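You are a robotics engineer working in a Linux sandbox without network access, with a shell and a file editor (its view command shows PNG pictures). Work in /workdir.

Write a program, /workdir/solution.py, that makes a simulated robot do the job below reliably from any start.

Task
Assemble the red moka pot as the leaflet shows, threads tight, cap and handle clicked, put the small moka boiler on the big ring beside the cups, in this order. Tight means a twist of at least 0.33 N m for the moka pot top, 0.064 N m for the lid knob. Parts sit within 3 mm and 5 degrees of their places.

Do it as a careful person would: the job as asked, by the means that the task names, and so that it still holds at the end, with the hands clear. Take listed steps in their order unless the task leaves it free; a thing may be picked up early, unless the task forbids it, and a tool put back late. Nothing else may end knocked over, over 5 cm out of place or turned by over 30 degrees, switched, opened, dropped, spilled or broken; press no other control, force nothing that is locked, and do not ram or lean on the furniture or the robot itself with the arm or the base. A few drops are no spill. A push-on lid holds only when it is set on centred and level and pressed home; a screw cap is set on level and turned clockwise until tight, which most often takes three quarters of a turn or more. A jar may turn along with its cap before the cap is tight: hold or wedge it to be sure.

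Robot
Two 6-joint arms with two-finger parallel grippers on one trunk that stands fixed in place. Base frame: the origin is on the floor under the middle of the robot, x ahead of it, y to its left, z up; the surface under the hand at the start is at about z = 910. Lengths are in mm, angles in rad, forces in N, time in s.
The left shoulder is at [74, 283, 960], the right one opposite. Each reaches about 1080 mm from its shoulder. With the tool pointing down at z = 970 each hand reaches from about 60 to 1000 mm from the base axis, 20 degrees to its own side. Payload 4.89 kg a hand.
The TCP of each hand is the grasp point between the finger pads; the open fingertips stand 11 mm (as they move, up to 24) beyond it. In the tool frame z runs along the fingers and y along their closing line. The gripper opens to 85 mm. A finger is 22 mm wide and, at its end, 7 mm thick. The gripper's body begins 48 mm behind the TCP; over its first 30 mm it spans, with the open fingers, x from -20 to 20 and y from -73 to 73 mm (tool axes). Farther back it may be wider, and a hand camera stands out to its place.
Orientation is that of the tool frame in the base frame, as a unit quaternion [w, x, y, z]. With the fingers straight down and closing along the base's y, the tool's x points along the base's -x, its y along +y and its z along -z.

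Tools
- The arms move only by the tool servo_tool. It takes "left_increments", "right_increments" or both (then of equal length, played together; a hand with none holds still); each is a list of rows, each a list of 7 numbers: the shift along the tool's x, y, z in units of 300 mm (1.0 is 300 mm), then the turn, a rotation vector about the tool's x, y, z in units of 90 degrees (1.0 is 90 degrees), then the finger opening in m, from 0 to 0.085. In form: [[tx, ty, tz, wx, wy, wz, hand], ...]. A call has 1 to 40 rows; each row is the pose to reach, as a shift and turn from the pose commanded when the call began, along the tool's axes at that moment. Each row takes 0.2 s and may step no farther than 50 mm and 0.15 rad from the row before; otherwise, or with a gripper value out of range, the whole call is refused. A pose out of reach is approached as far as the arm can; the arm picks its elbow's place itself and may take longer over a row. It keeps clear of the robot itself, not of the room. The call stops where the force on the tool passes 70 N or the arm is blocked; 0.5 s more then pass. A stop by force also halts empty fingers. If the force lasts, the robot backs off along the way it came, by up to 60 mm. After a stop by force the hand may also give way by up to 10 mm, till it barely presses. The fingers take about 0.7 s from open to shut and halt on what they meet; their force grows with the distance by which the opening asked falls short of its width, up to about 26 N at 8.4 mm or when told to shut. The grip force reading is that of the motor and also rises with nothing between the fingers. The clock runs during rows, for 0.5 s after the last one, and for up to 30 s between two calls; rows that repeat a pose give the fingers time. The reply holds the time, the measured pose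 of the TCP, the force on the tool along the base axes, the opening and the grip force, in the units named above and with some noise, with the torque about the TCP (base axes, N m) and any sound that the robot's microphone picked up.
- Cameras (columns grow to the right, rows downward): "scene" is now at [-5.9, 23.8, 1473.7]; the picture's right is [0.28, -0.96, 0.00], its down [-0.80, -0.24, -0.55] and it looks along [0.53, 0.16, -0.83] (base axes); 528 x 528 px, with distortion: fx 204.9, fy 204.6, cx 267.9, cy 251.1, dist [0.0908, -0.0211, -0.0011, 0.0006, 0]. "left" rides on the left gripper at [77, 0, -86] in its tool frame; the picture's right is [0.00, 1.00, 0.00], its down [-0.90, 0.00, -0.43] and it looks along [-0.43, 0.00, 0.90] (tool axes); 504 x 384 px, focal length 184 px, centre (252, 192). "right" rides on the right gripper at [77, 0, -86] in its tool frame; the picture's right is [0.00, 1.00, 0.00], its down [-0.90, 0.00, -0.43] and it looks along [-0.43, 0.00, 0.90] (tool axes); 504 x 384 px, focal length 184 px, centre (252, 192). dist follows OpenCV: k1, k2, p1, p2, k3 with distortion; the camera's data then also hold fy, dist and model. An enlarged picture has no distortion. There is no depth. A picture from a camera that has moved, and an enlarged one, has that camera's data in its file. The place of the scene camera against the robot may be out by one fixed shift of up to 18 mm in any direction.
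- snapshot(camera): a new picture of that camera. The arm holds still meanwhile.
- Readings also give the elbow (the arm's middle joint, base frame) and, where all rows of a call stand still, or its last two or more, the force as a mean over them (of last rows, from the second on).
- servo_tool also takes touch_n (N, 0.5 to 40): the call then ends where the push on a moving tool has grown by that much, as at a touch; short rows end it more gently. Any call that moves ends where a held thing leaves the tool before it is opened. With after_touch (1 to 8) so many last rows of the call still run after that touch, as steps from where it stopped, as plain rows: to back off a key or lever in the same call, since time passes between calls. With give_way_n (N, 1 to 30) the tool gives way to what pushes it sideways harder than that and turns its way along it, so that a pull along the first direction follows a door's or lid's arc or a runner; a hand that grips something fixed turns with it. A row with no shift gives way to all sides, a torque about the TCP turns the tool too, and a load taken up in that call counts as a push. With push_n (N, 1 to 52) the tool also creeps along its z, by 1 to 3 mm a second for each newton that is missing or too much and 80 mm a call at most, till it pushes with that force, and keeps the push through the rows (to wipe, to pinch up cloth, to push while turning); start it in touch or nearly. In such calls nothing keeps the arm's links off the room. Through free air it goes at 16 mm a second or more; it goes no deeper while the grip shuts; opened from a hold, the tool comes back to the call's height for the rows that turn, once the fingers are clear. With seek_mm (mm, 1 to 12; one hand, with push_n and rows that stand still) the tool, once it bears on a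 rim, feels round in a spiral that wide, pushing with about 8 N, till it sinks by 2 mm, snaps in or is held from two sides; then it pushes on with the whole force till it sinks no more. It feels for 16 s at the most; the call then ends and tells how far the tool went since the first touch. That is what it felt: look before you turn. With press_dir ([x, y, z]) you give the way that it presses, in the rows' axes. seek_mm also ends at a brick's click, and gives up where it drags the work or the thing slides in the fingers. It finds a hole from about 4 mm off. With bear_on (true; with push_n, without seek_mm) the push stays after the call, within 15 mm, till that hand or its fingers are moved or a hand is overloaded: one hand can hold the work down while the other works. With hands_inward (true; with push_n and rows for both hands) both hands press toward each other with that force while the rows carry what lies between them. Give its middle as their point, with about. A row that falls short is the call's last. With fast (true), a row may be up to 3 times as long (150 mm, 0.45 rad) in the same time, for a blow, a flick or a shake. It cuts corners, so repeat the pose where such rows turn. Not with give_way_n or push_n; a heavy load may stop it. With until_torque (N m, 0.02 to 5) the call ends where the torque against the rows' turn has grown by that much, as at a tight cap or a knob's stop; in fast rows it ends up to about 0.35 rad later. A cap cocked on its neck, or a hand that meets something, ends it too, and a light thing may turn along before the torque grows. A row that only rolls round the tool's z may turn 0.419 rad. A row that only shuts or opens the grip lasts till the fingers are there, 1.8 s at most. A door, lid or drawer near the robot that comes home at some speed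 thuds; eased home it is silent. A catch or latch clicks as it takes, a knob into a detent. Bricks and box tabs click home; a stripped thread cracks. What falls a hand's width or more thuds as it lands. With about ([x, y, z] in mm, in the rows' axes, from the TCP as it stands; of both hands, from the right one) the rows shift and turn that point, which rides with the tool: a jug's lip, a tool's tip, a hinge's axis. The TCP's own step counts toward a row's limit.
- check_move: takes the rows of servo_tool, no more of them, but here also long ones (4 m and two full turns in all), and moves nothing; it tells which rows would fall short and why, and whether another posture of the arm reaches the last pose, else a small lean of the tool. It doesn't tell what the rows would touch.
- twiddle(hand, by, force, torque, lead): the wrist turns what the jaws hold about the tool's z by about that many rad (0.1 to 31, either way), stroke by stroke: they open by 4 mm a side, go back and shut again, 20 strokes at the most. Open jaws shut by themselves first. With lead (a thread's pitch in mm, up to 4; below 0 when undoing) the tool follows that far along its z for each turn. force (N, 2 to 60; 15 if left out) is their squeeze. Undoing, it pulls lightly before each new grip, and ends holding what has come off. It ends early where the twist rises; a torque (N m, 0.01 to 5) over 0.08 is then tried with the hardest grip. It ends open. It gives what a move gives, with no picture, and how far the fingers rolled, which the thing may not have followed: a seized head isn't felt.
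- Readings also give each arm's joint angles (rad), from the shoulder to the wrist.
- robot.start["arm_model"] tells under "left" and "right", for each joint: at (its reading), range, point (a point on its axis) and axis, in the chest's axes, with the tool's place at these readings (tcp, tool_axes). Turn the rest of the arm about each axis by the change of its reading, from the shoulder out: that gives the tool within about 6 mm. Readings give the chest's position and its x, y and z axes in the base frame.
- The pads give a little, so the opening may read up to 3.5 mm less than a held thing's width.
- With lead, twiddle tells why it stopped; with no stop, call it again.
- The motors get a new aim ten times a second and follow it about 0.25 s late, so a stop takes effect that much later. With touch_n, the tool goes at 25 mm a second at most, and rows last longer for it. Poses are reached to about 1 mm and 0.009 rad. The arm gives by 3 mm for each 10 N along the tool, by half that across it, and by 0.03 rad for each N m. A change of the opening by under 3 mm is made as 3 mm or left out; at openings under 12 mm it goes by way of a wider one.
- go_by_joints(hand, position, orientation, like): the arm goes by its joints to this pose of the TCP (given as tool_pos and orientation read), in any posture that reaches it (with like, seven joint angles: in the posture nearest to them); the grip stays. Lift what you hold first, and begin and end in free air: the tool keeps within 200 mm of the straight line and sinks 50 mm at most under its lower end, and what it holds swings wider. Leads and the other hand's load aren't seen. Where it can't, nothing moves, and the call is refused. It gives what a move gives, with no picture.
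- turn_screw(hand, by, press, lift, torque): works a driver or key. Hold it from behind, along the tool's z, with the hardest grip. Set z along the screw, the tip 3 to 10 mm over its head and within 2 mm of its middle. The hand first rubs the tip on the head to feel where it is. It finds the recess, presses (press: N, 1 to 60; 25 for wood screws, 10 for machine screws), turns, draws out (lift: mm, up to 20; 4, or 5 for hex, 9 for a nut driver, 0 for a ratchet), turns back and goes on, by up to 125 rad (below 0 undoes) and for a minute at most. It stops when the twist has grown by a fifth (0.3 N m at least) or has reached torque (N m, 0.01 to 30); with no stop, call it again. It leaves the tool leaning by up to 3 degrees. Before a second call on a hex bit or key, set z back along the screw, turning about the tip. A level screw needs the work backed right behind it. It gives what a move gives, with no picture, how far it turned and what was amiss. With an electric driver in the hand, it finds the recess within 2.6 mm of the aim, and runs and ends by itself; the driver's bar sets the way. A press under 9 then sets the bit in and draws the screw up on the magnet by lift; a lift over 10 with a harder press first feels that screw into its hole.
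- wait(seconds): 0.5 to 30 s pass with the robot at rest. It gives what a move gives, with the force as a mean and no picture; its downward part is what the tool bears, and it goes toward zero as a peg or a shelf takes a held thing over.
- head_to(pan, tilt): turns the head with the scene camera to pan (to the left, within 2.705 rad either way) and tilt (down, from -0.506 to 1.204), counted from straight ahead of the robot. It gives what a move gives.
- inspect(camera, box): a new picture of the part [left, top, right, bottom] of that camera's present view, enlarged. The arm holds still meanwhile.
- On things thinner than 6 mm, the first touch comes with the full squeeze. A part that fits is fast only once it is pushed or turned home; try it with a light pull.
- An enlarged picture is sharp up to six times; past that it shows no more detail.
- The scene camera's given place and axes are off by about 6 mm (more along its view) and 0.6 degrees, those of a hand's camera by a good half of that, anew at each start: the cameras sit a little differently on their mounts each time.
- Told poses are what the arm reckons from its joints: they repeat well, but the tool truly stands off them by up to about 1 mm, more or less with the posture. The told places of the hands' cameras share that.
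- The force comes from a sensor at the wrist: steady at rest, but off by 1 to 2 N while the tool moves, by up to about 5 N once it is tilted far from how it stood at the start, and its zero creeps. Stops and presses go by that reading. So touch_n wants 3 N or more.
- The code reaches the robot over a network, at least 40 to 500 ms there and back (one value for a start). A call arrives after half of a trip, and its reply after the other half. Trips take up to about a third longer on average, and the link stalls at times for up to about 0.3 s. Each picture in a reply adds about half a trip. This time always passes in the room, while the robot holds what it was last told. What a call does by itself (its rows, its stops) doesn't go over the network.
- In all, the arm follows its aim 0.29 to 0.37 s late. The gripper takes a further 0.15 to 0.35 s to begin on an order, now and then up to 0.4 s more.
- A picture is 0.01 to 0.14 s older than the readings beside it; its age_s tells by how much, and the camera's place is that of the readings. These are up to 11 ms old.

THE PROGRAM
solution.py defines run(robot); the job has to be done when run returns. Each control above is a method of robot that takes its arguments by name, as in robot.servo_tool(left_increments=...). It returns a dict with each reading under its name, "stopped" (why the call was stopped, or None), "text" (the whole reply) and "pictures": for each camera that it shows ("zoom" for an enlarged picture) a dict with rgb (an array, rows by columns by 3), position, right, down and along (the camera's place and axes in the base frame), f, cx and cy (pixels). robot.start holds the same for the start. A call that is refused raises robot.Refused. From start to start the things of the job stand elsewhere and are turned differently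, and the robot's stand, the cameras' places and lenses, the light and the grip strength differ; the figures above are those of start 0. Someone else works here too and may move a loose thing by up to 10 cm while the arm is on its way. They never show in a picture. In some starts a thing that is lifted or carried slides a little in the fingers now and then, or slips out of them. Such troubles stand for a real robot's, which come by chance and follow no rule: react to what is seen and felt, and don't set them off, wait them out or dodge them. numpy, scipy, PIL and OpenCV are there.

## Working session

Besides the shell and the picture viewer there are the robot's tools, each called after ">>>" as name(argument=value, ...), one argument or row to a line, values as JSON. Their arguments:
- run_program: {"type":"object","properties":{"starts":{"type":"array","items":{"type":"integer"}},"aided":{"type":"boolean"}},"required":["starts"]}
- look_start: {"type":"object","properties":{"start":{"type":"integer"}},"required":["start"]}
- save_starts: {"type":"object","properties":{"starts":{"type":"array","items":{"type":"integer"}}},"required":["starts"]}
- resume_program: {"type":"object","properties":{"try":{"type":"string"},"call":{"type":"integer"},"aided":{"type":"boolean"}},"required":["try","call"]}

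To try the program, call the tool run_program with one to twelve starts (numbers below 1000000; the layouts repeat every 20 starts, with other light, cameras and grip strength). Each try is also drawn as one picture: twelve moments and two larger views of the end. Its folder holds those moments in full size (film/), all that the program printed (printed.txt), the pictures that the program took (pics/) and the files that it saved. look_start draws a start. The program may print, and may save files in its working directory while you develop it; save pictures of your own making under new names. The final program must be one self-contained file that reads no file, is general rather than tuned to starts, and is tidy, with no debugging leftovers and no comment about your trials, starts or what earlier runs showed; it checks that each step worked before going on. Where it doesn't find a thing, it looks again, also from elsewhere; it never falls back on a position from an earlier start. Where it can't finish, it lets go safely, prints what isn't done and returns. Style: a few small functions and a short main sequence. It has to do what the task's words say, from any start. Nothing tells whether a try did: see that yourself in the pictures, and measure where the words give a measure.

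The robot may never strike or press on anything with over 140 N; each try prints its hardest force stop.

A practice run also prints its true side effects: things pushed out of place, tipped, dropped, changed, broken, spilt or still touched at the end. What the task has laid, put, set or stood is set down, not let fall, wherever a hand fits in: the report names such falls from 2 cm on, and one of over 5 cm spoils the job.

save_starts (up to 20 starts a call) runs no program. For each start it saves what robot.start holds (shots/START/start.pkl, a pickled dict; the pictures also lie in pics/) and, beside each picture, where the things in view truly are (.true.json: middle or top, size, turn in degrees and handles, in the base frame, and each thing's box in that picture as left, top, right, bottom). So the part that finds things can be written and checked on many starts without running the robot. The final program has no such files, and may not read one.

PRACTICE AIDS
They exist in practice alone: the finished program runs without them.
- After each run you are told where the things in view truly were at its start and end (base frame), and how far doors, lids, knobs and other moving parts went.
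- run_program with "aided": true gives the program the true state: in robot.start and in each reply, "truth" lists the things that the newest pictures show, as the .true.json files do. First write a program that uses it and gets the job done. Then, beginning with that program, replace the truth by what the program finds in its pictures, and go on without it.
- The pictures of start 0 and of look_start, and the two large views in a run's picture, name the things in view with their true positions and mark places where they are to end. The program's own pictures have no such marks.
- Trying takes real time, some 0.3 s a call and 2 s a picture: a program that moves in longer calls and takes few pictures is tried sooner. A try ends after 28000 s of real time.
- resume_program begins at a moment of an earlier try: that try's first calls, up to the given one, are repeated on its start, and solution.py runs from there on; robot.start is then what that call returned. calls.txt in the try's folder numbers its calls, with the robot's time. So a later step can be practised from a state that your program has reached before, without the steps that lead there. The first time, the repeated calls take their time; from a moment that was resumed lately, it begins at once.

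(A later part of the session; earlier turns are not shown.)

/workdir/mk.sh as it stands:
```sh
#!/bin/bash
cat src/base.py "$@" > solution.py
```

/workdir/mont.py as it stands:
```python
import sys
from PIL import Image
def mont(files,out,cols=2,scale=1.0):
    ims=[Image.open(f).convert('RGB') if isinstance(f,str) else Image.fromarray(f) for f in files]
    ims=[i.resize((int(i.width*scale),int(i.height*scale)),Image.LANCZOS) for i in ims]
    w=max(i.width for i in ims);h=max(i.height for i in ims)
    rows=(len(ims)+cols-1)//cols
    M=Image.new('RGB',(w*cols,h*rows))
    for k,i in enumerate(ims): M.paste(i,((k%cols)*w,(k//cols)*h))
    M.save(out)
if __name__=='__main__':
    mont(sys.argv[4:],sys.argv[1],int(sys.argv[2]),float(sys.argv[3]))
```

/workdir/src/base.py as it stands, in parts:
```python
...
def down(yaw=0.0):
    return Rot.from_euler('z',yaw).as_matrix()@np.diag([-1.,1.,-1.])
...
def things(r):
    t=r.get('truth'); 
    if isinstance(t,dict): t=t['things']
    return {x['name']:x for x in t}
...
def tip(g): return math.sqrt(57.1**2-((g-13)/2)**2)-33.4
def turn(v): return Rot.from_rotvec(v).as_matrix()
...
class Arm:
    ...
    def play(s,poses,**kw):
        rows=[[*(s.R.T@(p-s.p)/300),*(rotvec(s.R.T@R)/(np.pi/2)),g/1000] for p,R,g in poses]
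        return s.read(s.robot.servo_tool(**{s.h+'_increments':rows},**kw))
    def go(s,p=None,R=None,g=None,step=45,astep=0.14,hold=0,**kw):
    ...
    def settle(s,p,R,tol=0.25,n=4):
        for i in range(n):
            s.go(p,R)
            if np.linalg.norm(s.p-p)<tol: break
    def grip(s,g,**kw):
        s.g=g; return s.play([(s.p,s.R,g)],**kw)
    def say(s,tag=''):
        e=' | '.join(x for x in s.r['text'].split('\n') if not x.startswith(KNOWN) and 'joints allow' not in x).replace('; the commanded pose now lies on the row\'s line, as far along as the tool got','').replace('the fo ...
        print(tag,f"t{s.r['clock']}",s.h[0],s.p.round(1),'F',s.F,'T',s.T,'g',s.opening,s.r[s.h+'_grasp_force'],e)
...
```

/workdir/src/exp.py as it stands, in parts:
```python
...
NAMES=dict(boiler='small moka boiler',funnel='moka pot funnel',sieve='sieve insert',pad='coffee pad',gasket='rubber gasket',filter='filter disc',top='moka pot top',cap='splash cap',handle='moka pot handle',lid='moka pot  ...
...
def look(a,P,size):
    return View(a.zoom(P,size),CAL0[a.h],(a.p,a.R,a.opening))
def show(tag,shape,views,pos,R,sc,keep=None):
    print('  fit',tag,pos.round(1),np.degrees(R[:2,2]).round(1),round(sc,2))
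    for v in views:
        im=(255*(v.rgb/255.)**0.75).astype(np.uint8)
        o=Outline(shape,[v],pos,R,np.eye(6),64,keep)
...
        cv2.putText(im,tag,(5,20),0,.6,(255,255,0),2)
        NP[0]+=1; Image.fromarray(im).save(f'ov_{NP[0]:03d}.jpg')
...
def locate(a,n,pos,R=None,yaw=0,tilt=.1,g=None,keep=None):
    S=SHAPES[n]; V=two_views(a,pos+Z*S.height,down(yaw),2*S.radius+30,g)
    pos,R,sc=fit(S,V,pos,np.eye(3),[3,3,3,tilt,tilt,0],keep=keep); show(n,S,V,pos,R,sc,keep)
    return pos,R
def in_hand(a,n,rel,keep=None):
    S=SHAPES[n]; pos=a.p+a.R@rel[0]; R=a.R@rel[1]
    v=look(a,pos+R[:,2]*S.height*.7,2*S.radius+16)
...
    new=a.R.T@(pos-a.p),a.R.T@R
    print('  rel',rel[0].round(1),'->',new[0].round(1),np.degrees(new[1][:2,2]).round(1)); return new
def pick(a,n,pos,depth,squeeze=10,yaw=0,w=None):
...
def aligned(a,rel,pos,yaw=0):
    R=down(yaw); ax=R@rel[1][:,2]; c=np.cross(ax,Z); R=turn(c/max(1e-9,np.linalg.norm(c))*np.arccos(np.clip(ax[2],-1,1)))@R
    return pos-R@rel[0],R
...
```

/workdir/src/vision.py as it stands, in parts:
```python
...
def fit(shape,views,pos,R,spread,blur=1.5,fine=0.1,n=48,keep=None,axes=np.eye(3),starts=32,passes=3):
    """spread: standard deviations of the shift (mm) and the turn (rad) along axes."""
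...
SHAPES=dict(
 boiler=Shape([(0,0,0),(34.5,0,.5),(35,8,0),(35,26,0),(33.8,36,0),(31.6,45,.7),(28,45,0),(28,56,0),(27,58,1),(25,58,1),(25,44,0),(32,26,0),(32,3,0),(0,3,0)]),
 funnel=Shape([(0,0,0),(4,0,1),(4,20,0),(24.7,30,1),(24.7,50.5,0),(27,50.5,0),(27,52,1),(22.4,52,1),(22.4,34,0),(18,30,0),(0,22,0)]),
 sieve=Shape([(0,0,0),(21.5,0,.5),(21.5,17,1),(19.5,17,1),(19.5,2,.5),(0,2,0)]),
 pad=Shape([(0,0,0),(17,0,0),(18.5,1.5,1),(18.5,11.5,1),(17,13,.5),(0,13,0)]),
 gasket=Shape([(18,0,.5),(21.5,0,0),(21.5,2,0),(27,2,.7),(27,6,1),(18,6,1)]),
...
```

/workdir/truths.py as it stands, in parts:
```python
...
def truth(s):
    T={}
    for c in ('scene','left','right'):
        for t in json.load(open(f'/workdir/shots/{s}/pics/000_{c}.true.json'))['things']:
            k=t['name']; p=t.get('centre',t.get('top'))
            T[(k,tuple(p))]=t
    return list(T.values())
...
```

```bash
cd /workdir && cat src/exp.py && cat src/t6.py && cat devlib.py && cat truths.py && cat runs/010_start0/calls.txt | tail -60
```

```text
CAL0={'left':np.r_[-0.9,-0.7,-2.7,np.radians([-.16,-.41,.33])],'right':np.r_[-2.4,-.7,3.8,np.radians([-.17,-.33,.2])]}
NAMES=dict(boiler='small moka boiler',funnel='moka pot funnel',sieve='sieve insert',pad='coffee pad',gasket='rubber gasket',filter='filter disc',top='moka pot top',cap='splash cap',handle='moka pot handle',lid='moka pot lid',knob='lid knob')
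NP=[0]
def look(a,P,size):
    return View(a.zoom(P,size),CAL0[a.h],(a.p,a.R,a.opening))
def show(tag,shape,views,pos,R,sc,keep=None):
    print('  fit',tag,pos.round(1),np.degrees(R[:2,2]).round(1),round(sc,2))
    for v in views:
        im=(255*(v.rgb/255.)**0.75).astype(np.uint8)
        o=Outline(shape,[v],pos,R,np.eye(6),64,keep)
        for q in (v.project(o.mid+o.parts[0][1]) if o.parts else []): cv2.circle(im,(int(round(q[0])),int(round(q[1]))),1,(0,255,0),-1)
        cv2.putText(im,tag,(5,20),0,.6,(255,255,0),2)
        NP[0]+=1; Image.fromarray(im).save(f'ov_{NP[0]:03d}.jpg')
def two_views(a,top,R,size,g=None,h=75):
    V=[]
    for dx in (-70,0):
        a.go(top+R@[dx,0,-h],R,g=g,hold=1); V.append(look(a,top,size))
    return V
def locate(a,n,pos,R=None,yaw=0,tilt=.1,g=None,keep=None):
    S=SHAPES[n]; V=two_views(a,pos+Z*S.height,down(yaw),2*S.radius+30,g)
    pos,R,sc=fit(S,V,pos,np.eye(3),[3,3,3,tilt,tilt,0],keep=keep); show(n,S,V,pos,R,sc,keep)
    return pos,R
def in_hand(a,n,rel,keep=None):
    S=SHAPES[n]; pos=a.p+a.R@rel[0]; R=a.R@rel[1]
    v=look(a,pos+R[:,2]*S.height*.7,2*S.radius+16)
    pos,R,sc=fit(S,[v],pos,R,[1.5,.5,1.5,.02,.06,0],axes=a.R,blur=1.2,keep=keep); show(n+' in hand',S,[v],pos,R,sc,keep)
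    new=a.R.T@(pos-a.p),a.R.T@R
    print('  rel',rel[0].round(1),'->',new[0].round(1),np.degrees(new[1][:2,2]).round(1)); return new
def pick(a,n,pos,depth,squeeze=10,yaw=0,w=None):
    S=SHAPES[n]; w=w or 2*S.radius; g=min(85,w+12)
    a.go([pos[0],pos[1],1090],down(yaw),g=g)
    pos,R=locate(a,n,pos,yaw=yaw,tilt=.15)
    ax=R[:,2] if R[2,2]<np.cos(.04) else Z
    Rt=tilt_to(-ax,yaw); p=pos+R[:,2]*(S.height-depth)+ax*tip(w-(squeeze if n=='gasket' else 0))
    a.settle(p+ax*(depth+4),Rt,.4); a.go(p,Rt,step=5,touch_n=4); a.say('at '+n); a.grip(w-squeeze); a.say('grip')
    rel=a.R.T@(pos-a.p),a.R.T@R; rel[0][1]=0
    a.go(a.p+Z*20,step=10); a.go([a.p[0],a.p[1],1090],down(yaw))
    return rel
def aligned(a,rel,pos,yaw=0):
    R=down(yaw); ax=R@rel[1][:,2]; c=np.cross(ax,Z); R=turn(c/max(1e-9,np.linalg.norm(c))*np.arccos(np.clip(ax[2],-1,1)))@R
    return pos-R@rel[0],R
def foot(T,n):
    t=T[NAMES[n]]; return np.array([*t['centre'][:2],t['foot_top_z'][0]])
def run(robot):
    L=Arm(robot,'left'); Rr=Arm(robot,'right'); T=things(robot.start)
    Rr.go([450,-350,1300])
    L.go([510,83,1100],down()); pot,_=locate(L,'boiler',foot(T,'boiler'),tilt=0)
    for n,depth,sq,seat,low in (('funnel',3,10,7.5,20),('sieve',4,10,42,42),('pad',5,2,44,53),('gasket',4,10,57.5,57.5),('filter',3,10,60.5,60.5)):
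        S=SHAPES[n]
        rel=pick(L,n,foot(T,n),depth,sq)
        L.go([pot[0],pot[1],1090],down())
        if n!='gasket': rel=in_hand(L,n,rel)
        p,R=aligned(L,rel,pot+Z*(68 if n!='funnel' else 33))
        L.go(p+Z*40,R); L.settle(p,R)
        p,R=aligned(L,rel,pot+Z*(seat-4))
        L.go(p,R,step=2,touch_n=3); L.say('down '+n); print('  foot at',(L.p+L.R@rel[0]-pot).round(1),'tips',round(L.p[2]-tip(L.opening)-pot[2],1))
        L.grip(2*S.radius+6); L.go(L.p+Z*50)
        keep=lambda P:P[:,2]>S.height-1
        q,R=locate(L,n,pot+Z*seat,keep=keep,g=85); print('  SEAT',n,(q-pot).round(1), things(robot.snapshot(camera='left'))[NAMES[n]])
    L.go([450,450,1300],down())
import sys,json,glob; sys.path.insert(0,'/workdir/src')
import numpy as np
from PIL import Image
from mont import mont
def load(f):
    d=json.load(open(f[:-4]+'.json')); d={k:(np.array(v) if isinstance(v,list) else v) for k,v in d.items()}
    d['rgb']=np.array(Image.open(f).convert('RGB')); return d
def zooms(run): return [load(f) for f in sorted(glob.glob(glob.glob(f'/workdir/runs/{run:03d}_*')[0]+'/pics/*_zoom.png'))]
import cv2
CAL0={'left':np.r_[-0.9,-0.7,-2.7,np.radians([-.16,-.41,.33])],'right':np.r_[-2.4,-.7,3.8,np.radians([-.17,-.33,.2])]}
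def src(*names):
    g={}
    exec('\n'.join(open(f'/workdir/src/{n}.py').read() for n in names),g); return g
def overlay(G,shape,v,pos,R,n=96,keep=None,up=1):
    im=cv2.resize((255*(v.rgb/255.)**0.75).astype(np.uint8),None,fx=up,fy=up,interpolation=cv2.INTER_CUBIC)
    o=G['Outline'](shape,[v],pos,R,np.eye(6),n,keep)
    for q in ((v.project(o.mid+o.parts[0][1])+.5)*up-.5 if o.parts else []): cv2.circle(im,(int(round(q[0])),int(round(q[1]))),1,(0,255,0),-1)
    return im
import json,pickle,glob
def truth(s):
    T={}
    for c in ('scene','left','right'):
        for t in json.load(open(f'/workdir/shots/{s}/pics/000_{c}.true.json'))['things']:
            k=t['name']; p=t.get('centre',t.get('top'))
            T[(k,tuple(p))]=t
    return list(T.values())
if __name__=='__main__':
    import collections
    D=collections.defaultdict(list)
    for s in range(20):
        d=pickle.load(open(f'shots/{s}/start.pkl','rb'))
        print(s,d['left_tool_pos'],d['right_tool_pos'],d['head pan, tilt'],d['chest position'], [d['pictures'][c]['f'] for c in ('scene','left','right')])
        for t in truth(s): D[t['name']].append((s,t))
    for k,v in D.items():
        print(k, {tuple(t['size']) for s,t in v})
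        print('   ','; '.join(f"{s}:{[int(x) for x in t.get('centre',t.get('top'))]} y{int(t['yaw'])} t{t.get('tilt')}" for s,t in v))
73 91.8 s servo_tool
74 92.8 s servo_tool
75 95.6 s servo_tool
76 97.0 s servo_tool
77 98.2 s servo_tool
78 100.4 s servo_tool
79 100.6 s inspect
80 102.2 s servo_tool
81 102.3 s inspect
82 102.9 s snapshot
83 105.6 s servo_tool
84 107.2 s servo_tool
85 107.4 s inspect
86 108.9 s servo_tool
87 109.0 s inspect
88 110.7 s servo_tool
89 111.8 s servo_tool
90 112.8 s servo_tool
91 113.9 s servo_tool
92 115.1 s servo_tool
93 116.8 s servo_tool
94 118.0 s servo_tool
95 119.4 s servo_tool
96 122.1 s servo_tool
97 123.3 s servo_tool
98 124.3 s servo_tool
99 126.4 s servo_tool
100 127.8 s servo_tool
101 129.1 s servo_tool
102 130.5 s servo_tool
103 130.7 s inspect
104 132.2 s servo_tool
105 132.4 s inspect
106 133.0 s snapshot
107 135.2 s servo_tool
108 136.9 s servo_tool
109 137.0 s inspect
110 138.6 s servo_tool
111 138.7 s inspect
112 140.3 s servo_tool
113 141.6 s servo_tool
114 143.0 s servo_tool
115 144.2 s servo_tool
116 145.7 s servo_tool
117 147.8 s servo_tool
118 148.0 s inspect
119 149.5 s servo_tool
120 150.8 s servo_tool
121 151.8 s servo_tool
122 152.9 s servo_tool
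123 153.9 s servo_tool
124 155.6 s servo_tool
125 157.1 s servo_tool
126 158.3 s servo_tool
127 159.8 s servo_tool
128 159.9 s inspect
129 161.5 s servo_tool
130 161.6 s inspect
131 162.2 s snapshot
132 165.3 s servo_tool
```

View /workdir/start0/pics/000_scene.png

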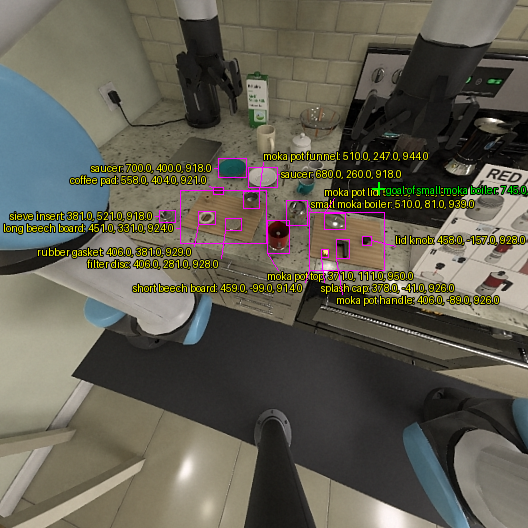

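```bash
cd /workdir && cat runs/010_start0/printed.txt | cut -c1-260; ls runs/010_start0 runs/003_start0/pics runs/006_start0/pics; python3 -c "
from truths import truth
for t in truth(0): print(t)
"
```

```text
  fit boiler [510.6  80.2 907.6] [0. 0.] 0.43
  fit funnel [508.8 245.9 917.7] [0.1 0.6] 0.37
at funnel t16.3 l [508.5 246.4 986.5] F [-0.1 -0.3  0.3] T [ 0.05 -0.01  0.01] g 66.3 0.1 
grip t17.9 l [508.5 246.4 986.6] F [0.2 0.  0.8] T [0.04 0.03 0.01] g 53.8 23.0 
  fit funnel in hand [ 511.    80.5 1019.3] [-1.1 -0.2] 0.44
  rel [-0.3  0.  68.9] -> [-1.4 -0.1 70.1] [0.8 0.1]
down funnel t31.6 l [510.6  79.8 987.4] F [-0.4 -0.2  1.2] T [ 0.03 -0.05  0.02] g 53.8 22.2 stopped in row 15 (left hand): touch
  foot at [ 0.3 -0.1  9.6] tips 59.9
  fit funnel [515.1  83.3 918.7] [-5.6 -3.9] 0.47
  SEAT funnel [ 4.5  3.1 11.1] {'name': 'moka pot funnel', 'centre': [512.0, 80.0, 944.0], 'size': [54.0, 54.0, 52.0], 'yaw': -166.0, 'tilt': 0, 'foot_top_z': [918.0, 969.0]}
  fit sieve [380.3 520.7 908. ] [ 0.6 -1.1] 0.49
at sieve t50.8 l [380.1 520.  941.8] F [0.1 0.2 0.7] T [-0.03  0.01  0.  ] g 55.0 0.2 
grip t52.2 l [380.1 520.  941.9] F [0.  0.4 0.5] T [-0.06 -0.02  0.  ] g 42.5 22.4 
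  fit sieve in hand [ 510.    79.5 1055.3] [-0.4 -1.2] 0.45
  rel [-0.2  0.  33.9] -> [-1.4  0.1 34.2] [ 0.5 -0.9]
down sieve t64.6 l [509.1  80.6 991.7] F [-0.2 -0.8  1.2] T [ 0.1  -0.05  0.  ] g 42.5 21.8 stopped in row 11 (left hand): touch
  foot at [-0.3 -0.2 49.9] tips 62.3
  fit sieve [508.9  79.9 947.8] [1.4 0.9] 0.57
  SEAT sieve [-1.6 -0.3 40.2] {'name': 'sieve insert', 'centre': [510.0, 80.0, 958.0], 'size': [43.0, 43.0, 17.0], 'yaw': 56.0, 'tilt': 0, 'foot_top_z': [950.0, 967.0]}
  fit pad [554.4 403.3 913.3] [18.  -0.2] 0.34
at pad t80.5 l [563.8 403.1 942.2] F [1.9 0.4 0.9] T [-0.04  0.26  0.05] g 49.1 0.2 
grip t81.9 l [563.8 403.3 942.1] F [2.5 0.1 0.8] T [0.   0.33 0.03] g 36.7 3.4 
  fit pad in hand [ 511.3   79.3 1058.5] [ 2.5 -0.5] 0.46
  rel [-0.1  0.  30.3] -> [-0.6 -0.4 31.2] [-2.7 -0.5]
down pad t95.6 l [508.4  81.4 992.6] F [ 0.2 -0.4  1. ] T [ 0.06 -0.02  0.01] g 36.3 2.6 stopped in row 10 (left hand): touch
  foot at [-0.2  0.3 53.9] tips 62.5
  fit pad [507.9  79.8 952.2] [4.2 1.2] 0.43
  SEAT pad [-2.7 -0.4 44.6] {'name': 'coffee pad', 'centre': [510.0, 81.0, 959.0], 'size': [37.0, 37.0, 13.0], 'yaw': -99.0, 'tilt': 0, 'foot_top_z': [953.0, 966.0]}
  fit gasket [405.4 380.6 926.1] [-4.4  0. ] 0.43
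at gasket t115.1 l [403.6 381.2 949.7] F [-0.9  0.3  0. ] T [-0.05 -0.13  0.  ] g 65.9 0.0 
grip t116.8 l [403.5 381.2 949.7] F [-0.3  0.1  0.2] T [-0.03 -0.07  0.01] g 44.9 0.8 
down gasket t126.4 l [510.4  79.9 990.9] F [ 0.  -0.1  1.5] T [ 0.01 -0.02  0.  ] g 44.5 0.7 stopped in row 7 (left hand): touch
  foot at [-0.1 -0.4 59.6] tips 61.8
  fit gasket [509.8  80.1 963.6] [-4.1 -0.5] 0.42
  SEAT gasket [-0.8 -0.1 56. ] {'name': 'rubber gasket', 'centre': [406.0, 381.0, 929.0], 'size': [54.0, 54.0, 6.0], 'yaw': -90.0, 'tilt': 0, 'foot_top_z': [926.0, 932.0]}
  fit filter [405.2 280.7 924.7] [1.3 1.1] 0.59
at filter t141.6 l [405.4 281.1 946.7] F [-0.6 -0.1 -0.1] T [-0.01 -0.08  0.02] g 65.1 0.0 
grip t143.0 l [405.4 281.1 946.8] F [-1.  -0.2  0.2] T [-0.01 -0.13  0.02] g 52.6 21.9 
  fit filter in hand [ 511.5   80.  1069.4] [ 0.3 -3.5] 0.55
  rel [ 0.3  0.  22.1] -> [-1.3  0.3 20.9] [-0.7 -3.3]
down filter t155.6 l [509.3  80.6 991.1] F [-0.6 -0.5 -0.1] T [ 0.1  -0.1   0.01] g 52.6 21.6 stopped in row 5 (left hand): touch
  foot at [ 0.2 -0.7 62.6] tips 63.3
  fit filter [508.8  78.8 965.3] [ 0.3 -0.2] 0.54
  SEAT filter [-1.8 -1.5 57.6] {'name': 'filter disc', 'centre': [510.0, 79.0, 969.0], 'size': [53.0, 53.0, 5.0], 'yaw': -90.0, 'tilt': 0, 'foot_top_z': [966.0, 971.0]}
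runs/003_start0/pics:
000_left.json
000_left.png
000_right.json
000_right.png
000_scene.json
000_scene.png
002_scene.json
002_scene.png
003_zoom.json
003_zoom.png
004_zoom.json
004_zoom.png
005_zoom.json
005_zoom.png
006_zoom.json
006_zoom.png
007_zoom.json
007_zoom.png

runs/006_start0/pics:
000_left.json
000_left.png
000_right.json
000_right.png
000_scene.json
000_scene.png
003_zoom.json
003_zoom.png
006_zoom.json
006_zoom.png
008_zoom.json
008_zoom.png
010_zoom.json
010_zoom.png
013_zoom.json
013_zoom.png
015_zoom.json
015_zoom.png
017_zoom.json
017_zoom.png
020_zoom.json
020_zoom.png
022_zoom.json
022_zoom.png
024_zoom.json
024_zoom.png
026_zoom.json
026_zoom.png
029_zoom.json
029_zoom.png
031_zoom.json
031_zoom.png
033_zoom.json
033_zoom.png
037_zoom.json
037_zoom.png
039_zoom.json
039_zoom.png
042_zoom.json
042_zoom.png
044_zoom.json
044_zoom.png
046_zoom.json
046_zoom.png
049_zoom.json
049_zoom.png
051_zoom.json
051_zoom.png
053_zoom.json
053_zoom.png

runs/010_start0:
calls.txt
film
film.png
ov_001.jpg
ov_002.jpg
ov_003.jpg
ov_004.jpg
ov_005.jpg
ov_006.jpg
ov_007.jpg
ov_008.jpg
ov_009.jpg
ov_010.jpg
ov_011.jpg
ov_012.jpg
ov_013.jpg
ov_014.jpg
ov_015.jpg
ov_016.jpg
ov_017.jpg
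ov_018.jpg
ov_019.jpg
ov_020.jpg
ov_021.jpg
ov_022.jpg
ov_023.jpg
ov_024.jpg
ov_025.jpg
ov_026.jpg
pics
printed.txt
solution.py
{'name': 'small moka boiler', 'centre': [510.0, 81.0, 939.0], 'size': [70.0, 75.0, 58.0], 'yaw': -110.0, 'tilt': 0, 'foot_top_z': [910.0, 968.0], 'box': [302, 183, 337, 217]}
{'name': 'moka pot funnel', 'centre': [510.0, 247.0, 944.0], 'size': [54.0, 54.0, 52.0], 'yaw': -165.0, 'tilt': 0, 'foot_top_z': [918.0, 970.0], 'box': [382, 192, 413, 217]}
{'name': 'sieve insert', 'centre': [381.0, 521.0, 918.0], 'size': [43.0, 43.0, 17.0], 'yaw': 60.0, 'tilt': 0, 'foot_top_z': [910.0, 927.0]}
{'name': 'coffee pad', 'centre': [558.0, 404.0, 921.0], 'size': [37.0, 37.0, 13.0], 'yaw': -91.0, 'tilt': 18, 'foot_top_z': [909.0, 933.0], 'box': [432, 207, 452, 219]}
{'name': 'rubber gasket', 'centre': [406.0, 381.0, 929.0], 'size': [54.0, 54.0, 6.0], 'yaw': -90.0, 'tilt': 0, 'foot_top_z': [926.0, 932.0], 'box': [451, 142, 481, 168]}
{'name': 'filter disc', 'centre': [406.0, 281.0, 928.0], 'size': [53.0, 53.0, 5.0], 'yaw': -90.0, 'tilt': 0, 'foot_top_z': [926.0, 931.0], 'box': [406, 143, 433, 167]}
{'name': 'moka pot lid', 'centre': [520.0, -54.0, 930.0], 'size': [68.0, 68.0, 24.0], 'yaw': -67.0, 'tilt': 0, 'foot_top_z': [918.0, 942.0], 'box': [249, 188, 277, 213]}
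{'name': 'moka pot top', 'centre': [371.0, 111.0, 950.0], 'size': [85.0, 67.0, 81.0], 'yaw': -161.0, 'tilt': 0, 'foot_top_z': [910.0, 991.0], 'box': [326, 118, 379, 167]}
{'name': 'splash cap', 'centre': [378.0, -41.0, 926.0], 'size': [20.0, 20.0, 16.0], 'yaw': 20.0, 'tilt': 0, 'foot_top_z': [918.0, 934.0], 'box': [266, 137, 276, 147]}
{'name': 'moka pot handle', 'centre': [406.0, -89.0, 926.0], 'size': [34.0, 16.0, 59.0], 'yaw': -86.0, 'tilt': 90, 'foot_top_z': [918.0, 934.0], 'box': [239, 141, 257, 169]}
{'name': 'lid knob', 'centre': [458.0, -157.0, 928.0], 'size': [24.0, 24.0, 21.0], 'yaw': -13.0, 'tilt': 0, 'foot_top_z': [918.0, 939.0], 'box': [213, 173, 224, 184]}
{'name': 'big ring beside the cups', 'top': [745.0, -195.0, 912.0], 'size': [190.0, 190.0], 'yaw': -90.0}
{'name': 'long beech board', 'centre': [451.0, 331.0, 924.0], 'size': [260.0, 190.0, 28.0], 'yaw': -90.0, 'tilt': 0, 'foot_top_z': [910.0, 938.0], 'box': [362, 130, 504, 208]}
{'name': 'saucer', 'centre': [680.0, 260.0, 918.0], 'size': [120.0, 118.0, 16.0], 'yaw': -90.0, 'tilt': 0, 'foot_top_z': [910.0, 926.0], 'box': [359, 234, 395, 265]}
{'name': 'short beech board', 'centre': [459.0, -99.0, 914.0], 'size': [220.0, 190.0, 8.0], 'yaw': -86.0, 'tilt': 0, 'foot_top_z': [910.0, 918.0], 'box': [190, 131, 292, 213]}
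{'name': 'saucer', 'centre': [700.0, 400.0, 918.0], 'size': [120.0, 118.0, 16.0], 'yaw': -90.0, 'tilt': 0, 'foot_top_z': [910.0, 926.0], 'box': [398, 240, 443, 271]}
```

```bash
cd /workdir && cat mont.py && python3 mont.py /tmp/a.png 3 1 runs/003_start0/pics/00[3-7]_zoom.png && python3 mont.py /tmp/b.png 5 0.6 runs/006_start0/pics/0*_zoom.png
```

```text
import sys
from PIL import Image
def mont(files,out,cols=2,scale=1.0):
    ims=[Image.open(f).convert('RGB') if isinstance(f,str) else Image.fromarray(f) for f in files]
    ims=[i.resize((int(i.width*scale),int(i.height*scale)),Image.LANCZOS) for i in ims]
    w=max(i.width for i in ims);h=max(i.height for i in ims)
    rows=(len(ims)+cols-1)//cols
    M=Image.new('RGB',(w*cols,h*rows))
    for k,i in enumerate(ims): M.paste(i,((k%cols)*w,(k//cols)*h))
    M.save(out)
if __name__=='__main__':
    mont(sys.argv[4:],sys.argv[1],int(sys.argv[2]),float(sys.argv[3]))
```

View /tmp/a.png

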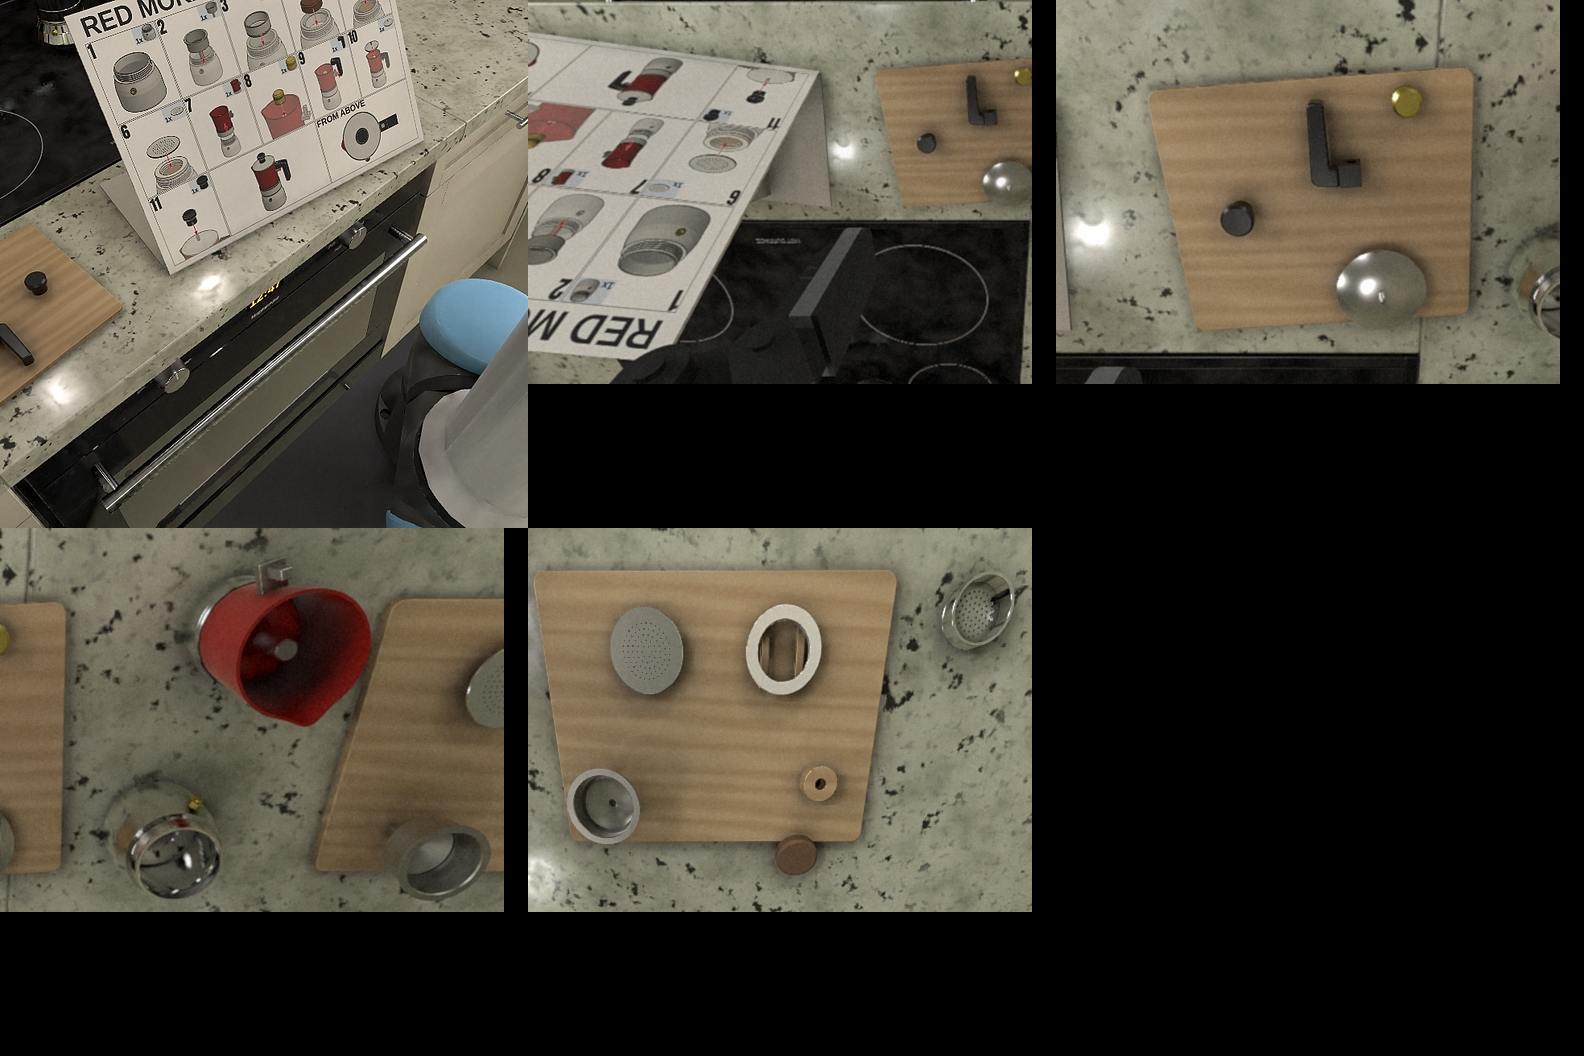

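View /tmp/b.png

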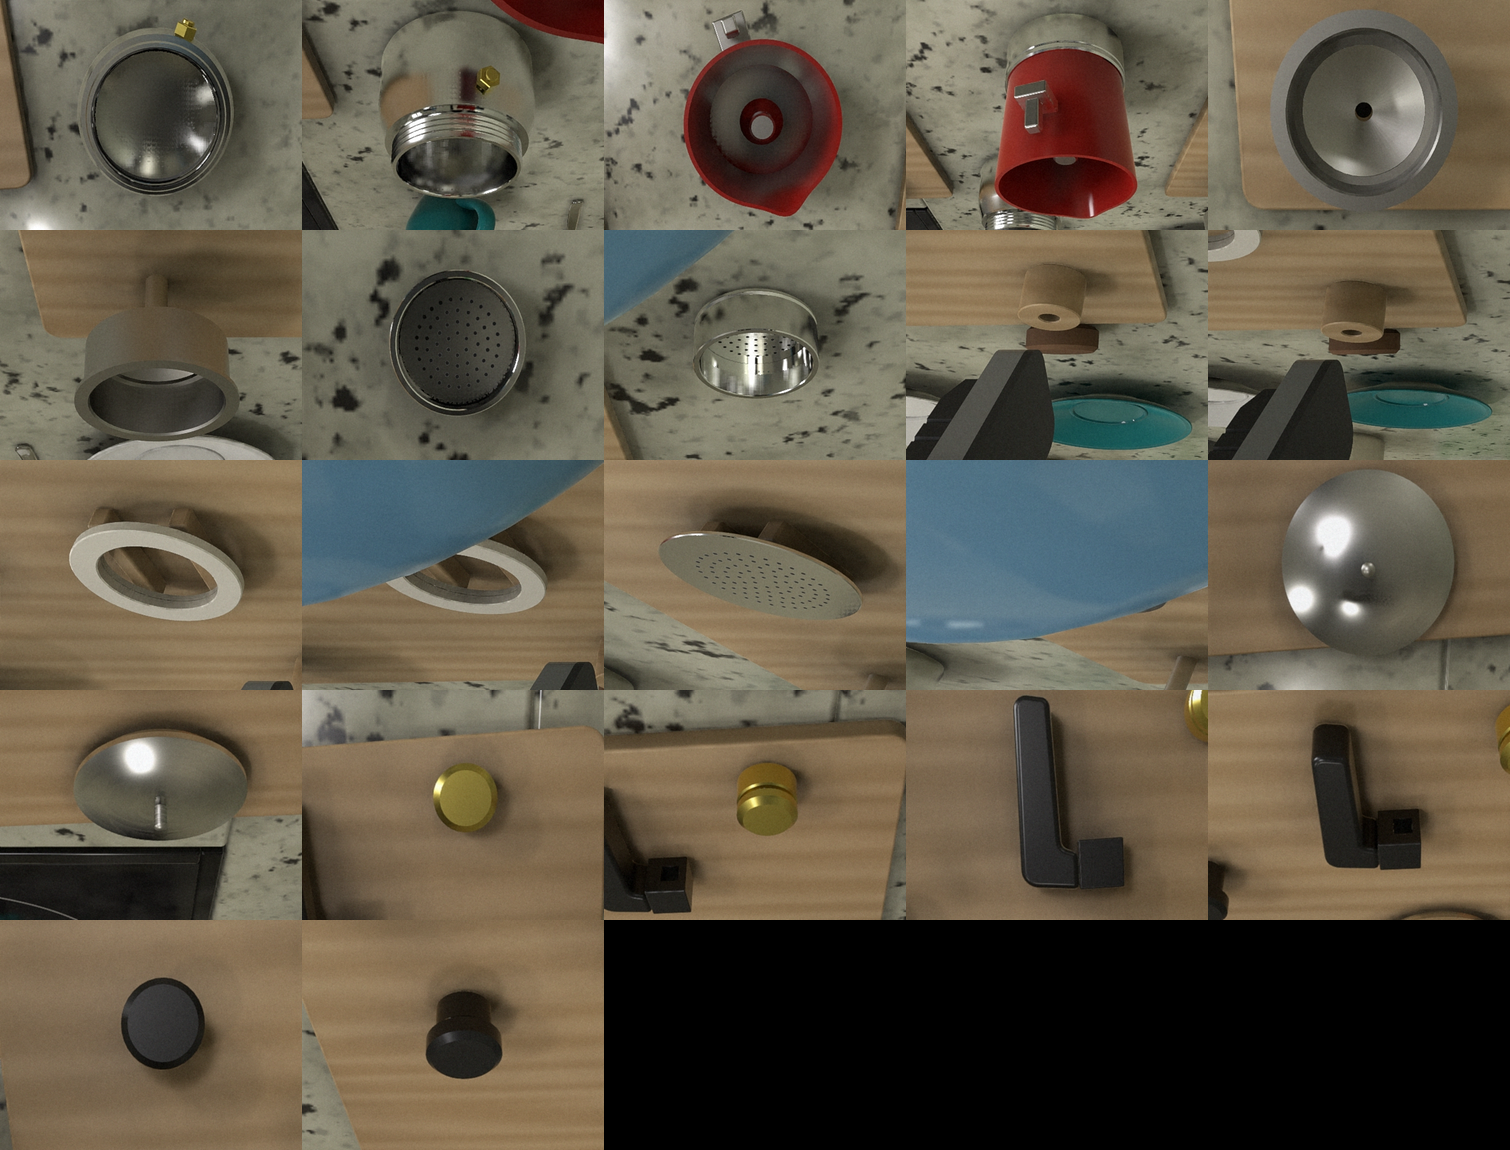

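```bash
cd /workdir && cat > src/t7.py <<'EOF'
def tr(robot,cam,*ns):
    T=things(robot.snapshot(camera=cam))
    for n in ns:
        t=T.get(NAMES[n]); print('  TRUE',n,t and (t['centre'],t['yaw'],t['tilt'],t['foot_top_z']))
def run(robot):
    L=Arm(robot,'left'); pot=np.array([510.,80.5,910])
    L.go([406,381,1090],down(),g=85)
    pos,_=locate(L,'gasket',np.array([406,381,926.]),tilt=0)
    R=down(); p=pos+Z*(6-4+tip(13))+R[:,1]*20.6
    L.go(p+Z*30,R,g=20); L.settle(p+Z*7,R); L.go(p,R,step=3,touch_n=4); L.say('at'); L.grip(3); L.say('grip')
    rel=L.R.T@(pos-L.p),L.R.T@np.eye(3)
    L.go(L.p+Z*20,step=10); L.go([pot[0],pot[1],1090],down()); L.say('up')
    S=SHAPES['gasket']; pos=L.p+L.R@rel[0]; v=look(L,pos+Z*4,80)
    pos,R,sc=fit(S,[v],pos,L.R@rel[1],[1.5,.5,1,.05,.06,0],axes=L.R,blur=1.2); show('gasket in hand',S,[v],pos,R,sc)
    print(rel[0],L.R.T@(pos-L.p)); rel=L.R.T@(pos-L.p),rel[1]
    p,R=aligned(L,rel,pot+Z*66); L.go(p+Z*30,R); L.settle(p,R)
    L.go(p-Z*12,R,step=2,touch_n=3); L.say('down'); print('  foot at',(L.p+L.R@rel[0]-pot).round(1),'tips',round(L.p[2]-tip(L.opening)-pot[2],1))
    L.grip(19); L.go(L.p+Z*50); tr(robot,'left','gasket','boiler')
    locate(L,'gasket',pot+Z*57.5,g=85,keep=lambda P:P[:,2]>5)
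    n='filter'; rel=pick(L,n,np.array([406,281,926.]),3,10)
    L.go([pot[0],pot[1],1090],down()); rel=in_hand(L,n,rel)
    p,R=aligned(L,rel,pot+Z*70); L.go(p+Z*30,R); L.settle(p,R)
    L.go(p-Z*13,R,step=2,touch_n=3); L.say('down'); print('  foot at',(L.p+L.R@rel[0]-pot).round(1),'tips',round(L.p[2]-tip(L.opening)-pot[2],1))
    L.grip(59); L.go(L.p+Z*50); tr(robot,'left','gasket','filter','boiler')
    locate(L,'filter',pot+Z*60.5,g=85,keep=lambda P:P[:,2]>4)
    # top
    n='top'; S=SHAPES[n]; yaw=np.radians(-161); ax=np.array([371,111,910.])-3.3*np.array([np.cos(yaw),np.sin(yaw),0])
    L.go([450,100,1150],down(yaw+np.pi),g=85)
    pos,_=locate(L,n,ax,yaw=yaw+np.pi,tilt=0)
    R=down(yaw+np.pi); p=pos+Z*(81-22+tip(66))
    L.settle(p+Z*30,R); L.go(p,R,step=8,touch_n=4); L.grip(50); L.say('top grip')
    rel=L.R.T@(pos-L.p),L.R.T@np.eye(3)
    L.go(L.p+Z*90,step=15); L.go([pot[0],pot[1],L.p[2]],down(-1.2)); L.say('top up')
    rel=in_hand(L,n,rel)
    p,R=aligned(L,rel,pot+Z*72,-1.2); L.settle(p,R)
    L.go(p-Z*30,R,step=2,touch_n=5); L.say('down'); print('  foot at',(L.p+L.R@rel[0]-pot).round(1))
    tr(robot,'scene','top','boiler')
EOF
./mk.sh src/vision.py src/exp.py src/t7.py
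```

```text
(no output)
```

>>> resume_program(
  try="010_start0",
  call=82,
  aided=true,
)

```text
start 0: the program ran to its end; ended at 193 s after 74 calls; force stops 0; side effects: pot top is still touched; picture: runs/011_start0/film.png
truly, at the start (base frame, mm): small moka boiler middle [510.0, 81.0, 939.0], turned -110.0 degrees; moka pot funnel middle [510.0, 247.0, 944.0], turned -165.0 degrees; sieve insert middle [381.0, 521.0, 918.0], turned 60.0 degrees; coffee pad middle [558.0, 404.0, 921.0], turned -91.0 degrees; rubber gasket middle [406.0, 381.0, 929.0], turned -90.0 degrees; filter disc middle [406.0, 281.0, 928.0], turned -90.0 degrees; moka pot lid middle [520.0, -54.0, 930.0], turned -67.0 degrees; moka pot top middle [371.0, 111.0, 950.0], turned -161.0 degrees; splash cap middle [378.0, -41.0, 926.0], turned 20.0 degrees; moka pot handle middle [406.0, -89.0, 926.0], turned -86.0 degrees; lid knob middle [458.0, -157.0, 928.0], turned -13.0 degrees; big ring beside the cups top [745.0, -195.0, 912.0], turned -90.0 degrees; long beech board middle [451.0, 331.0, 924.0], turned -90.0 degrees; saucer middle [680.0, 260.0, 918.0], turned -90.0 degrees; short beech board middle [459.0, -99.0, 914.0], turned -86.0 degrees; saucer middle [700.0, 400.0, 918.0], turned -90.0 degrees
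truly, at the end (base frame, mm): small moka boiler middle [510.0, 81.0, 939.0], turned -110.0 degrees; moka pot funnel middle [512.0, 79.0, 944.0], turned -166.0 degrees; rubber gasket middle [512.0, 80.0, 970.0], turned -98.0 degrees; filter disc middle [512.0, 80.0, 973.0], turned -91.0 degrees; moka pot lid middle [520.0, -54.0, 930.0], turned -67.0 degrees; moka pot top middle [510.0, 84.0, 1002.0], turned 111.0 degrees; splash cap middle [378.0, -41.0, 926.0], turned 20.0 degrees; moka pot handle middle [406.0, -89.0, 926.0], turned -86.0 degrees; lid knob middle [458.0, -157.0, 928.0], turned -13.0 degrees; big ring beside the cups top [745.0, -195.0, 912.0], turned -90.0 degrees; espresso cup middle [645.0, 80.0, 938.0], turned 150.0 degrees; short beech board middle [459.0, -99.0, 914.0], turned -86.0 degrees; espresso cup middle [750.0, 70.0, 938.0], turned 110.0 degrees; saucer middle [680.0, 260.0, 918.0], turned -90.0 degrees; top cutlery unit drawer middle [540.0, 202.0, 780.0], slid to 0.0 (shut 0.0, open 475.0); teaspoon middle [730.0, 175.0, 917.0], turned 5.0 degrees
truly, parts that move: top cutlery unit drawer slides from 0 (shut) to 475 (open) mm: 0 at the start, 0 to 0 on the way, 0 at the end; kitchen scale tare button slides from 0 (shut) to 2 (open) mm: -0 at the start, -0 to -0 on the way, -0 at the end; pantry cupboard drawer slides from 0 (shut) to 475 (open) mm: 0 at the start, 0 to 0 on the way, 0 at the end
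  fit gasket [405.2 380.5 926.2] [0. 0.] 0.4
at t116.8 l [405.3 401.1 951.3] F [ 0.1 -0.1  0.5] T [0.01 0.01 0.01] g 19.9 0.1 
grip t118.3 l [405.3 401.1 951.3] F [ 0.  -0.2 -0.1] T [0.03 0.   0.01] g 11.7 22.3 
up t121.9 l [ 510.8   81.2 1090.4] F [-0.5 -0.3 -0.2] T [ 0.02 -0.06  0.  ] g 10.9 21.0 
  fit gasket in hand [ 508.8   60.4 1066. ] [2.6 2.6] 0.3
[ -0.14 -20.77  24.94] [  2.14 -20.83  24.39]
down t129.8 l [512.5 101.3 992.9] F [-0.3 -0.2  0.4] T [-0.01 -0.06  0.01] g 10.9 20.4 stopped in row 7 (left hand): touch
  foot at [ 0.2  0.  58.5] tips 59.2
  TRUE gasket ([512.0, 81.0, 970.0], -99.0, 0, [967.0, 973.0])
  TRUE boiler ([510.0, 81.0, 939.0], -110.0, 0, [910.0, 968.0])
  fit gasket [511.4  80.6 967.8] [-9.4 -1.5] 0.46
  fit filter [405.2 280.6 924.5] [1.2 1. ] 0.61
at filter t146.3 l [405.4 280.9 946.6] F [-0.4  0.4  0.1] T [-0.07 -0.05  0.01] g 65.1 0.0 
grip t147.8 l [405.4 280.9 946.6] F [-0.4  0.4  0.1] T [-0.05 -0.04  0.01] g 52.6 22.7 
  fit filter in hand [ 510.6   80.1 1068.8] [ 0.  -4.2] 0.52
  rel [ 0.1  0.  22.1] -> [-0.6  0.2 21.1] [-0.  -4.2]
down t160.3 l [509.   82.1 994.4] F [-0.4  0.4 -0.3] T [-0.07 -0.07  0.  ] g 52.6 21.7 stopped in row 6 (left hand): touch
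  foot at [-0.4  0.3 63.3] tips 64.2
  TRUE gasket ([512.0, 80.0, 970.0], -98.0, 0, [967.0, 973.0])
  TRUE filter ([512.0, 80.0, 973.0], -91.0, 0, [970.0, 975.0])
  TRUE boiler ([510.0, 81.0, 939.0], -110.0, 0, [910.0, 968.0])
  fit filter [510.9  79.8 969.1] [ 2.4 -0.2] 0.57
  fit top [374.  112.7 908.8] [0. 0.] 0.56
top grip t180.1 l [373.5 112.8 985.6] F [-1.   0.3  1. ] T [-0.05 -0.04  0.01] g 66.3 25.8 
top up t185.2 l [ 510.2   80.8 1075.4] F [-0.1  0.2 -1.5] T [-0.04 -0.03  0.  ] g 66.3 25.5 
  fit top in hand [509.8  80.6 999. ] [ 0.2 -0.4] 0.46
  rel [-0.4 -0.5 76.8] -> [-0.1 -0.5 76.4] [-0.5 -0. ]
down t193.2 l [ 510.6   80.9 1037.7] F [-0.2 -0.7  0.4] T [-0.01 -0.03  0.  ] g 66.3 26.0 stopped in row 14 (left hand): touch
  foot at [ 0.4 -0.4 51.3]
  TRUE top ([510.0, 84.0, 1002.0], 111.0, 0, [962.0, 1043.0])
  TRUE boiler ([510.0, 81.0, 939.0], -110.0, 0, [910.0, 968.0])
```

```bash
cd /workdir && tail -3 runs/011_start0/calls.txt && cat >> src/exp.py <<'EOF'
def tr(robot,cam,*ns):
    T=things(robot.snapshot(camera=cam))
    for n in ns:
        t=T.get(NAMES[n]); print('  TRUE',n,t and (t['centre'],t['yaw'],t['tilt'],t['foot_top_z']))
EOF
cat > src/t8.py <<'EOF'
def run(robot):
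    L=Arm(robot,'left'); L.g=50; print(L.J)
    for k in range(5):
        L.play([(L.p,L.R@turn(Z*0.2*i),50) for i in range(1,5)],push_n=15,until_torque=0.25); L.say('turn'); print(L.J[6])
        tr(robot,'scene','top','boiler')
        if L.r['stopped']: break
EOF
./mk.sh src/vision.py src/exp.py src/t8.py
```

```text
154 189.7 s servo_tool
155 193.2 s servo_tool
156 193.3 s snapshot
```

>>> resume_program(
  try="011_start0",
  call=156,
  aided=true,
)

```text
start 0: the program ran to its end; ended at 201 s after 10 calls; force stops 0; side effects: pot top is still touched; picture: runs/012_start0/film.png
truly, at the start (base frame, mm): small moka boiler middle [510.0, 81.0, 939.0], turned -110.0 degrees; moka pot funnel middle [510.0, 247.0, 944.0], turned -165.0 degrees; sieve insert middle [381.0, 521.0, 918.0], turned 60.0 degrees; coffee pad middle [558.0, 404.0, 921.0], turned -91.0 degrees; rubber gasket middle [406.0, 381.0, 929.0], turned -90.0 degrees; filter disc middle [406.0, 281.0, 928.0], turned -90.0 degrees; moka pot lid middle [520.0, -54.0, 930.0], turned -67.0 degrees; moka pot top middle [371.0, 111.0, 950.0], turned -161.0 degrees; splash cap middle [378.0, -41.0, 926.0], turned 20.0 degrees; moka pot handle middle [406.0, -89.0, 926.0], turned -86.0 degrees; lid knob middle [458.0, -157.0, 928.0], turned -13.0 degrees; big ring beside the cups top [745.0, -195.0, 912.0], turned -90.0 degrees; long beech board middle [451.0, 331.0, 924.0], turned -90.0 degrees; saucer middle [680.0, 260.0, 918.0], turned -90.0 degrees; short beech board middle [459.0, -99.0, 914.0], turned -86.0 degrees; saucer middle [700.0, 400.0, 918.0], turned -90.0 degrees
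truly, at the end (base frame, mm): small moka boiler middle [509.0, 81.0, 939.0], turned -113.0 degrees; moka pot funnel middle [511.0, 80.0, 944.0], turned -168.0 degrees; sieve insert middle [509.0, 80.0, 958.0], turned 54.0 degrees; coffee pad middle [510.0, 81.0, 959.0], turned -102.0 degrees; filter disc middle [509.0, 81.0, 975.0], turned -93.0 degrees; moka pot lid middle [520.0, -54.0, 930.0], turned -67.0 degrees; moka pot top middle [515.0, 79.0, 1001.0], turned -14.0 degrees; splash cap middle [378.0, -41.0, 926.0], turned 20.0 degrees; moka pot handle middle [406.0, -89.0, 926.0], turned -86.0 degrees; lid knob middle [458.0, -157.0, 928.0], turned -13.0 degrees; big ring beside the cups top [745.0, -195.0, 912.0], turned -90.0 degrees; espresso cup middle [645.0, 80.0, 938.0], turned 150.0 degrees; short beech board middle [459.0, -99.0, 914.0], turned -86.0 degrees; espresso cup middle [750.0, 70.0, 938.0], turned 110.0 degrees; saucer middle [680.0, 260.0, 918.0], turned -90.0 degrees; teaspoon middle [730.0, 175.0, 917.0], turned 5.0 degrees
truly, parts that move: top cutlery unit drawer slides from 0 (shut) to 475 (open) mm: 0 at the start, 0 to 0 on the way, 0 at the end
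[0.401, 0.157, 0.0, 1.663, 1.824, 1.564, -0.798]
turn t194.5 l [ 511.2   80.9 1039.9] F [-1.2 -2.8 12. ] T [0.11 0.05 0.05] g 66.3 25.8 
-1.6
  TRUE top ([513.0, 84.0, 1002.0], 69.0, 0, [961.0, 1042.0])
  TRUE boiler ([509.0, 81.0, 939.0], -112.0, 0, [910.0, 968.0])
turn t196.3 l [ 511.5   80.5 1039.1] F [ 0.8 -1.6 12. ] T [0.11 0.02 0.07] g 66.3 26.0 
-2.395
  TRUE top ([515.0, 82.0, 1001.0], 24.0, 0, [961.0, 1042.0])
  TRUE boiler ([509.0, 81.0, 939.0], -113.0, 0, [910.0, 968.0])
turn t198.3 l [ 511.3   79.9 1038.4] F [ 1.  -1.1 12.3] T [-0.03  0.03  0.06] g 66.3 25.9 left hand out of reach, approached as far as the arm can: row 4 (row 4: joint 6 at its end (1 is at the shoulder); short by 0.0 mm and 0.122 rad)
-3.061
  TRUE top ([515.0, 79.0, 1001.0], -14.0, 0, [961.0, 1042.0])
  TRUE boiler ([509.0, 81.0, 939.0], -113.0, 0, [910.0, 968.0])
turn t199.6 l [ 511.3   79.9 1038.4] F [ 0.9 -1.  12.6] T [-0.04  0.01  0.04] g 66.3 25.6 left hand out of reach, approached as far as the arm can: row 1 (row 1: joint 6 at its end (1 is at the shoulder); short by 0.0 mm and 0.192 rad)
-3.061
  TRUE top ([515.0, 79.0, 1001.0], -14.0, 0, [961.0, 1042.0])
  TRUE boiler ([509.0, 81.0, 939.0], -113.0, 0, [910.0, 968.0])
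turn t200.8 l [ 511.2   79.9 1038.4] F [ 1.  -0.7 12. ] T [-0.04  0.02  0.02] g 66.3 25.6 left hand out of reach, approached as far as the arm can: row 1 (row 1: joint 6 at its end (1 is at the shoulder); short by 0.0 mm and 0.192 rad)
-3.063
  TRUE top ([515.0, 79.0, 1001.0], -14.0, 0, [961.0, 1042.0])
  TRUE boiler ([509.0, 81.0, 939.0], -113.0, 0, [910.0, 968.0])
```

```bash
cd /workdir && cat > src/t8.py <<'EOF'
def run(robot):
    L=Arm(robot,'left'); L.g=50; print(L.J)
    tr(robot,'scene','top','boiler','filter','gasket','funnel')
    p,R=L.p,L.R
    L.grip(80); L.go(p+Z*40); 
    tr(robot,'left','top','boiler','filter','gasket','funnel')
    for i in range(2): L.go(R=L.R@turn(-Z*np.pi/2))
    L.settle(p+Z*30,L.R); L.go(p,step=8,touch_n=4); L.grip(50); L.say('regrip')
    for k in range(5):
        L.play([(L.p,L.R@turn(Z*0.1*i),50) for i in range(1,8)],push_n=20,until_torque=0.3); L.say('turn'); print(L.J[6])
        tr(robot,'scene','top','boiler','filter')
        if L.r['stopped'] or L.J[6]<-3: break
EOF
./mk.sh src/vision.py src/exp.py src/t8.py
```

```text
(no output)
```

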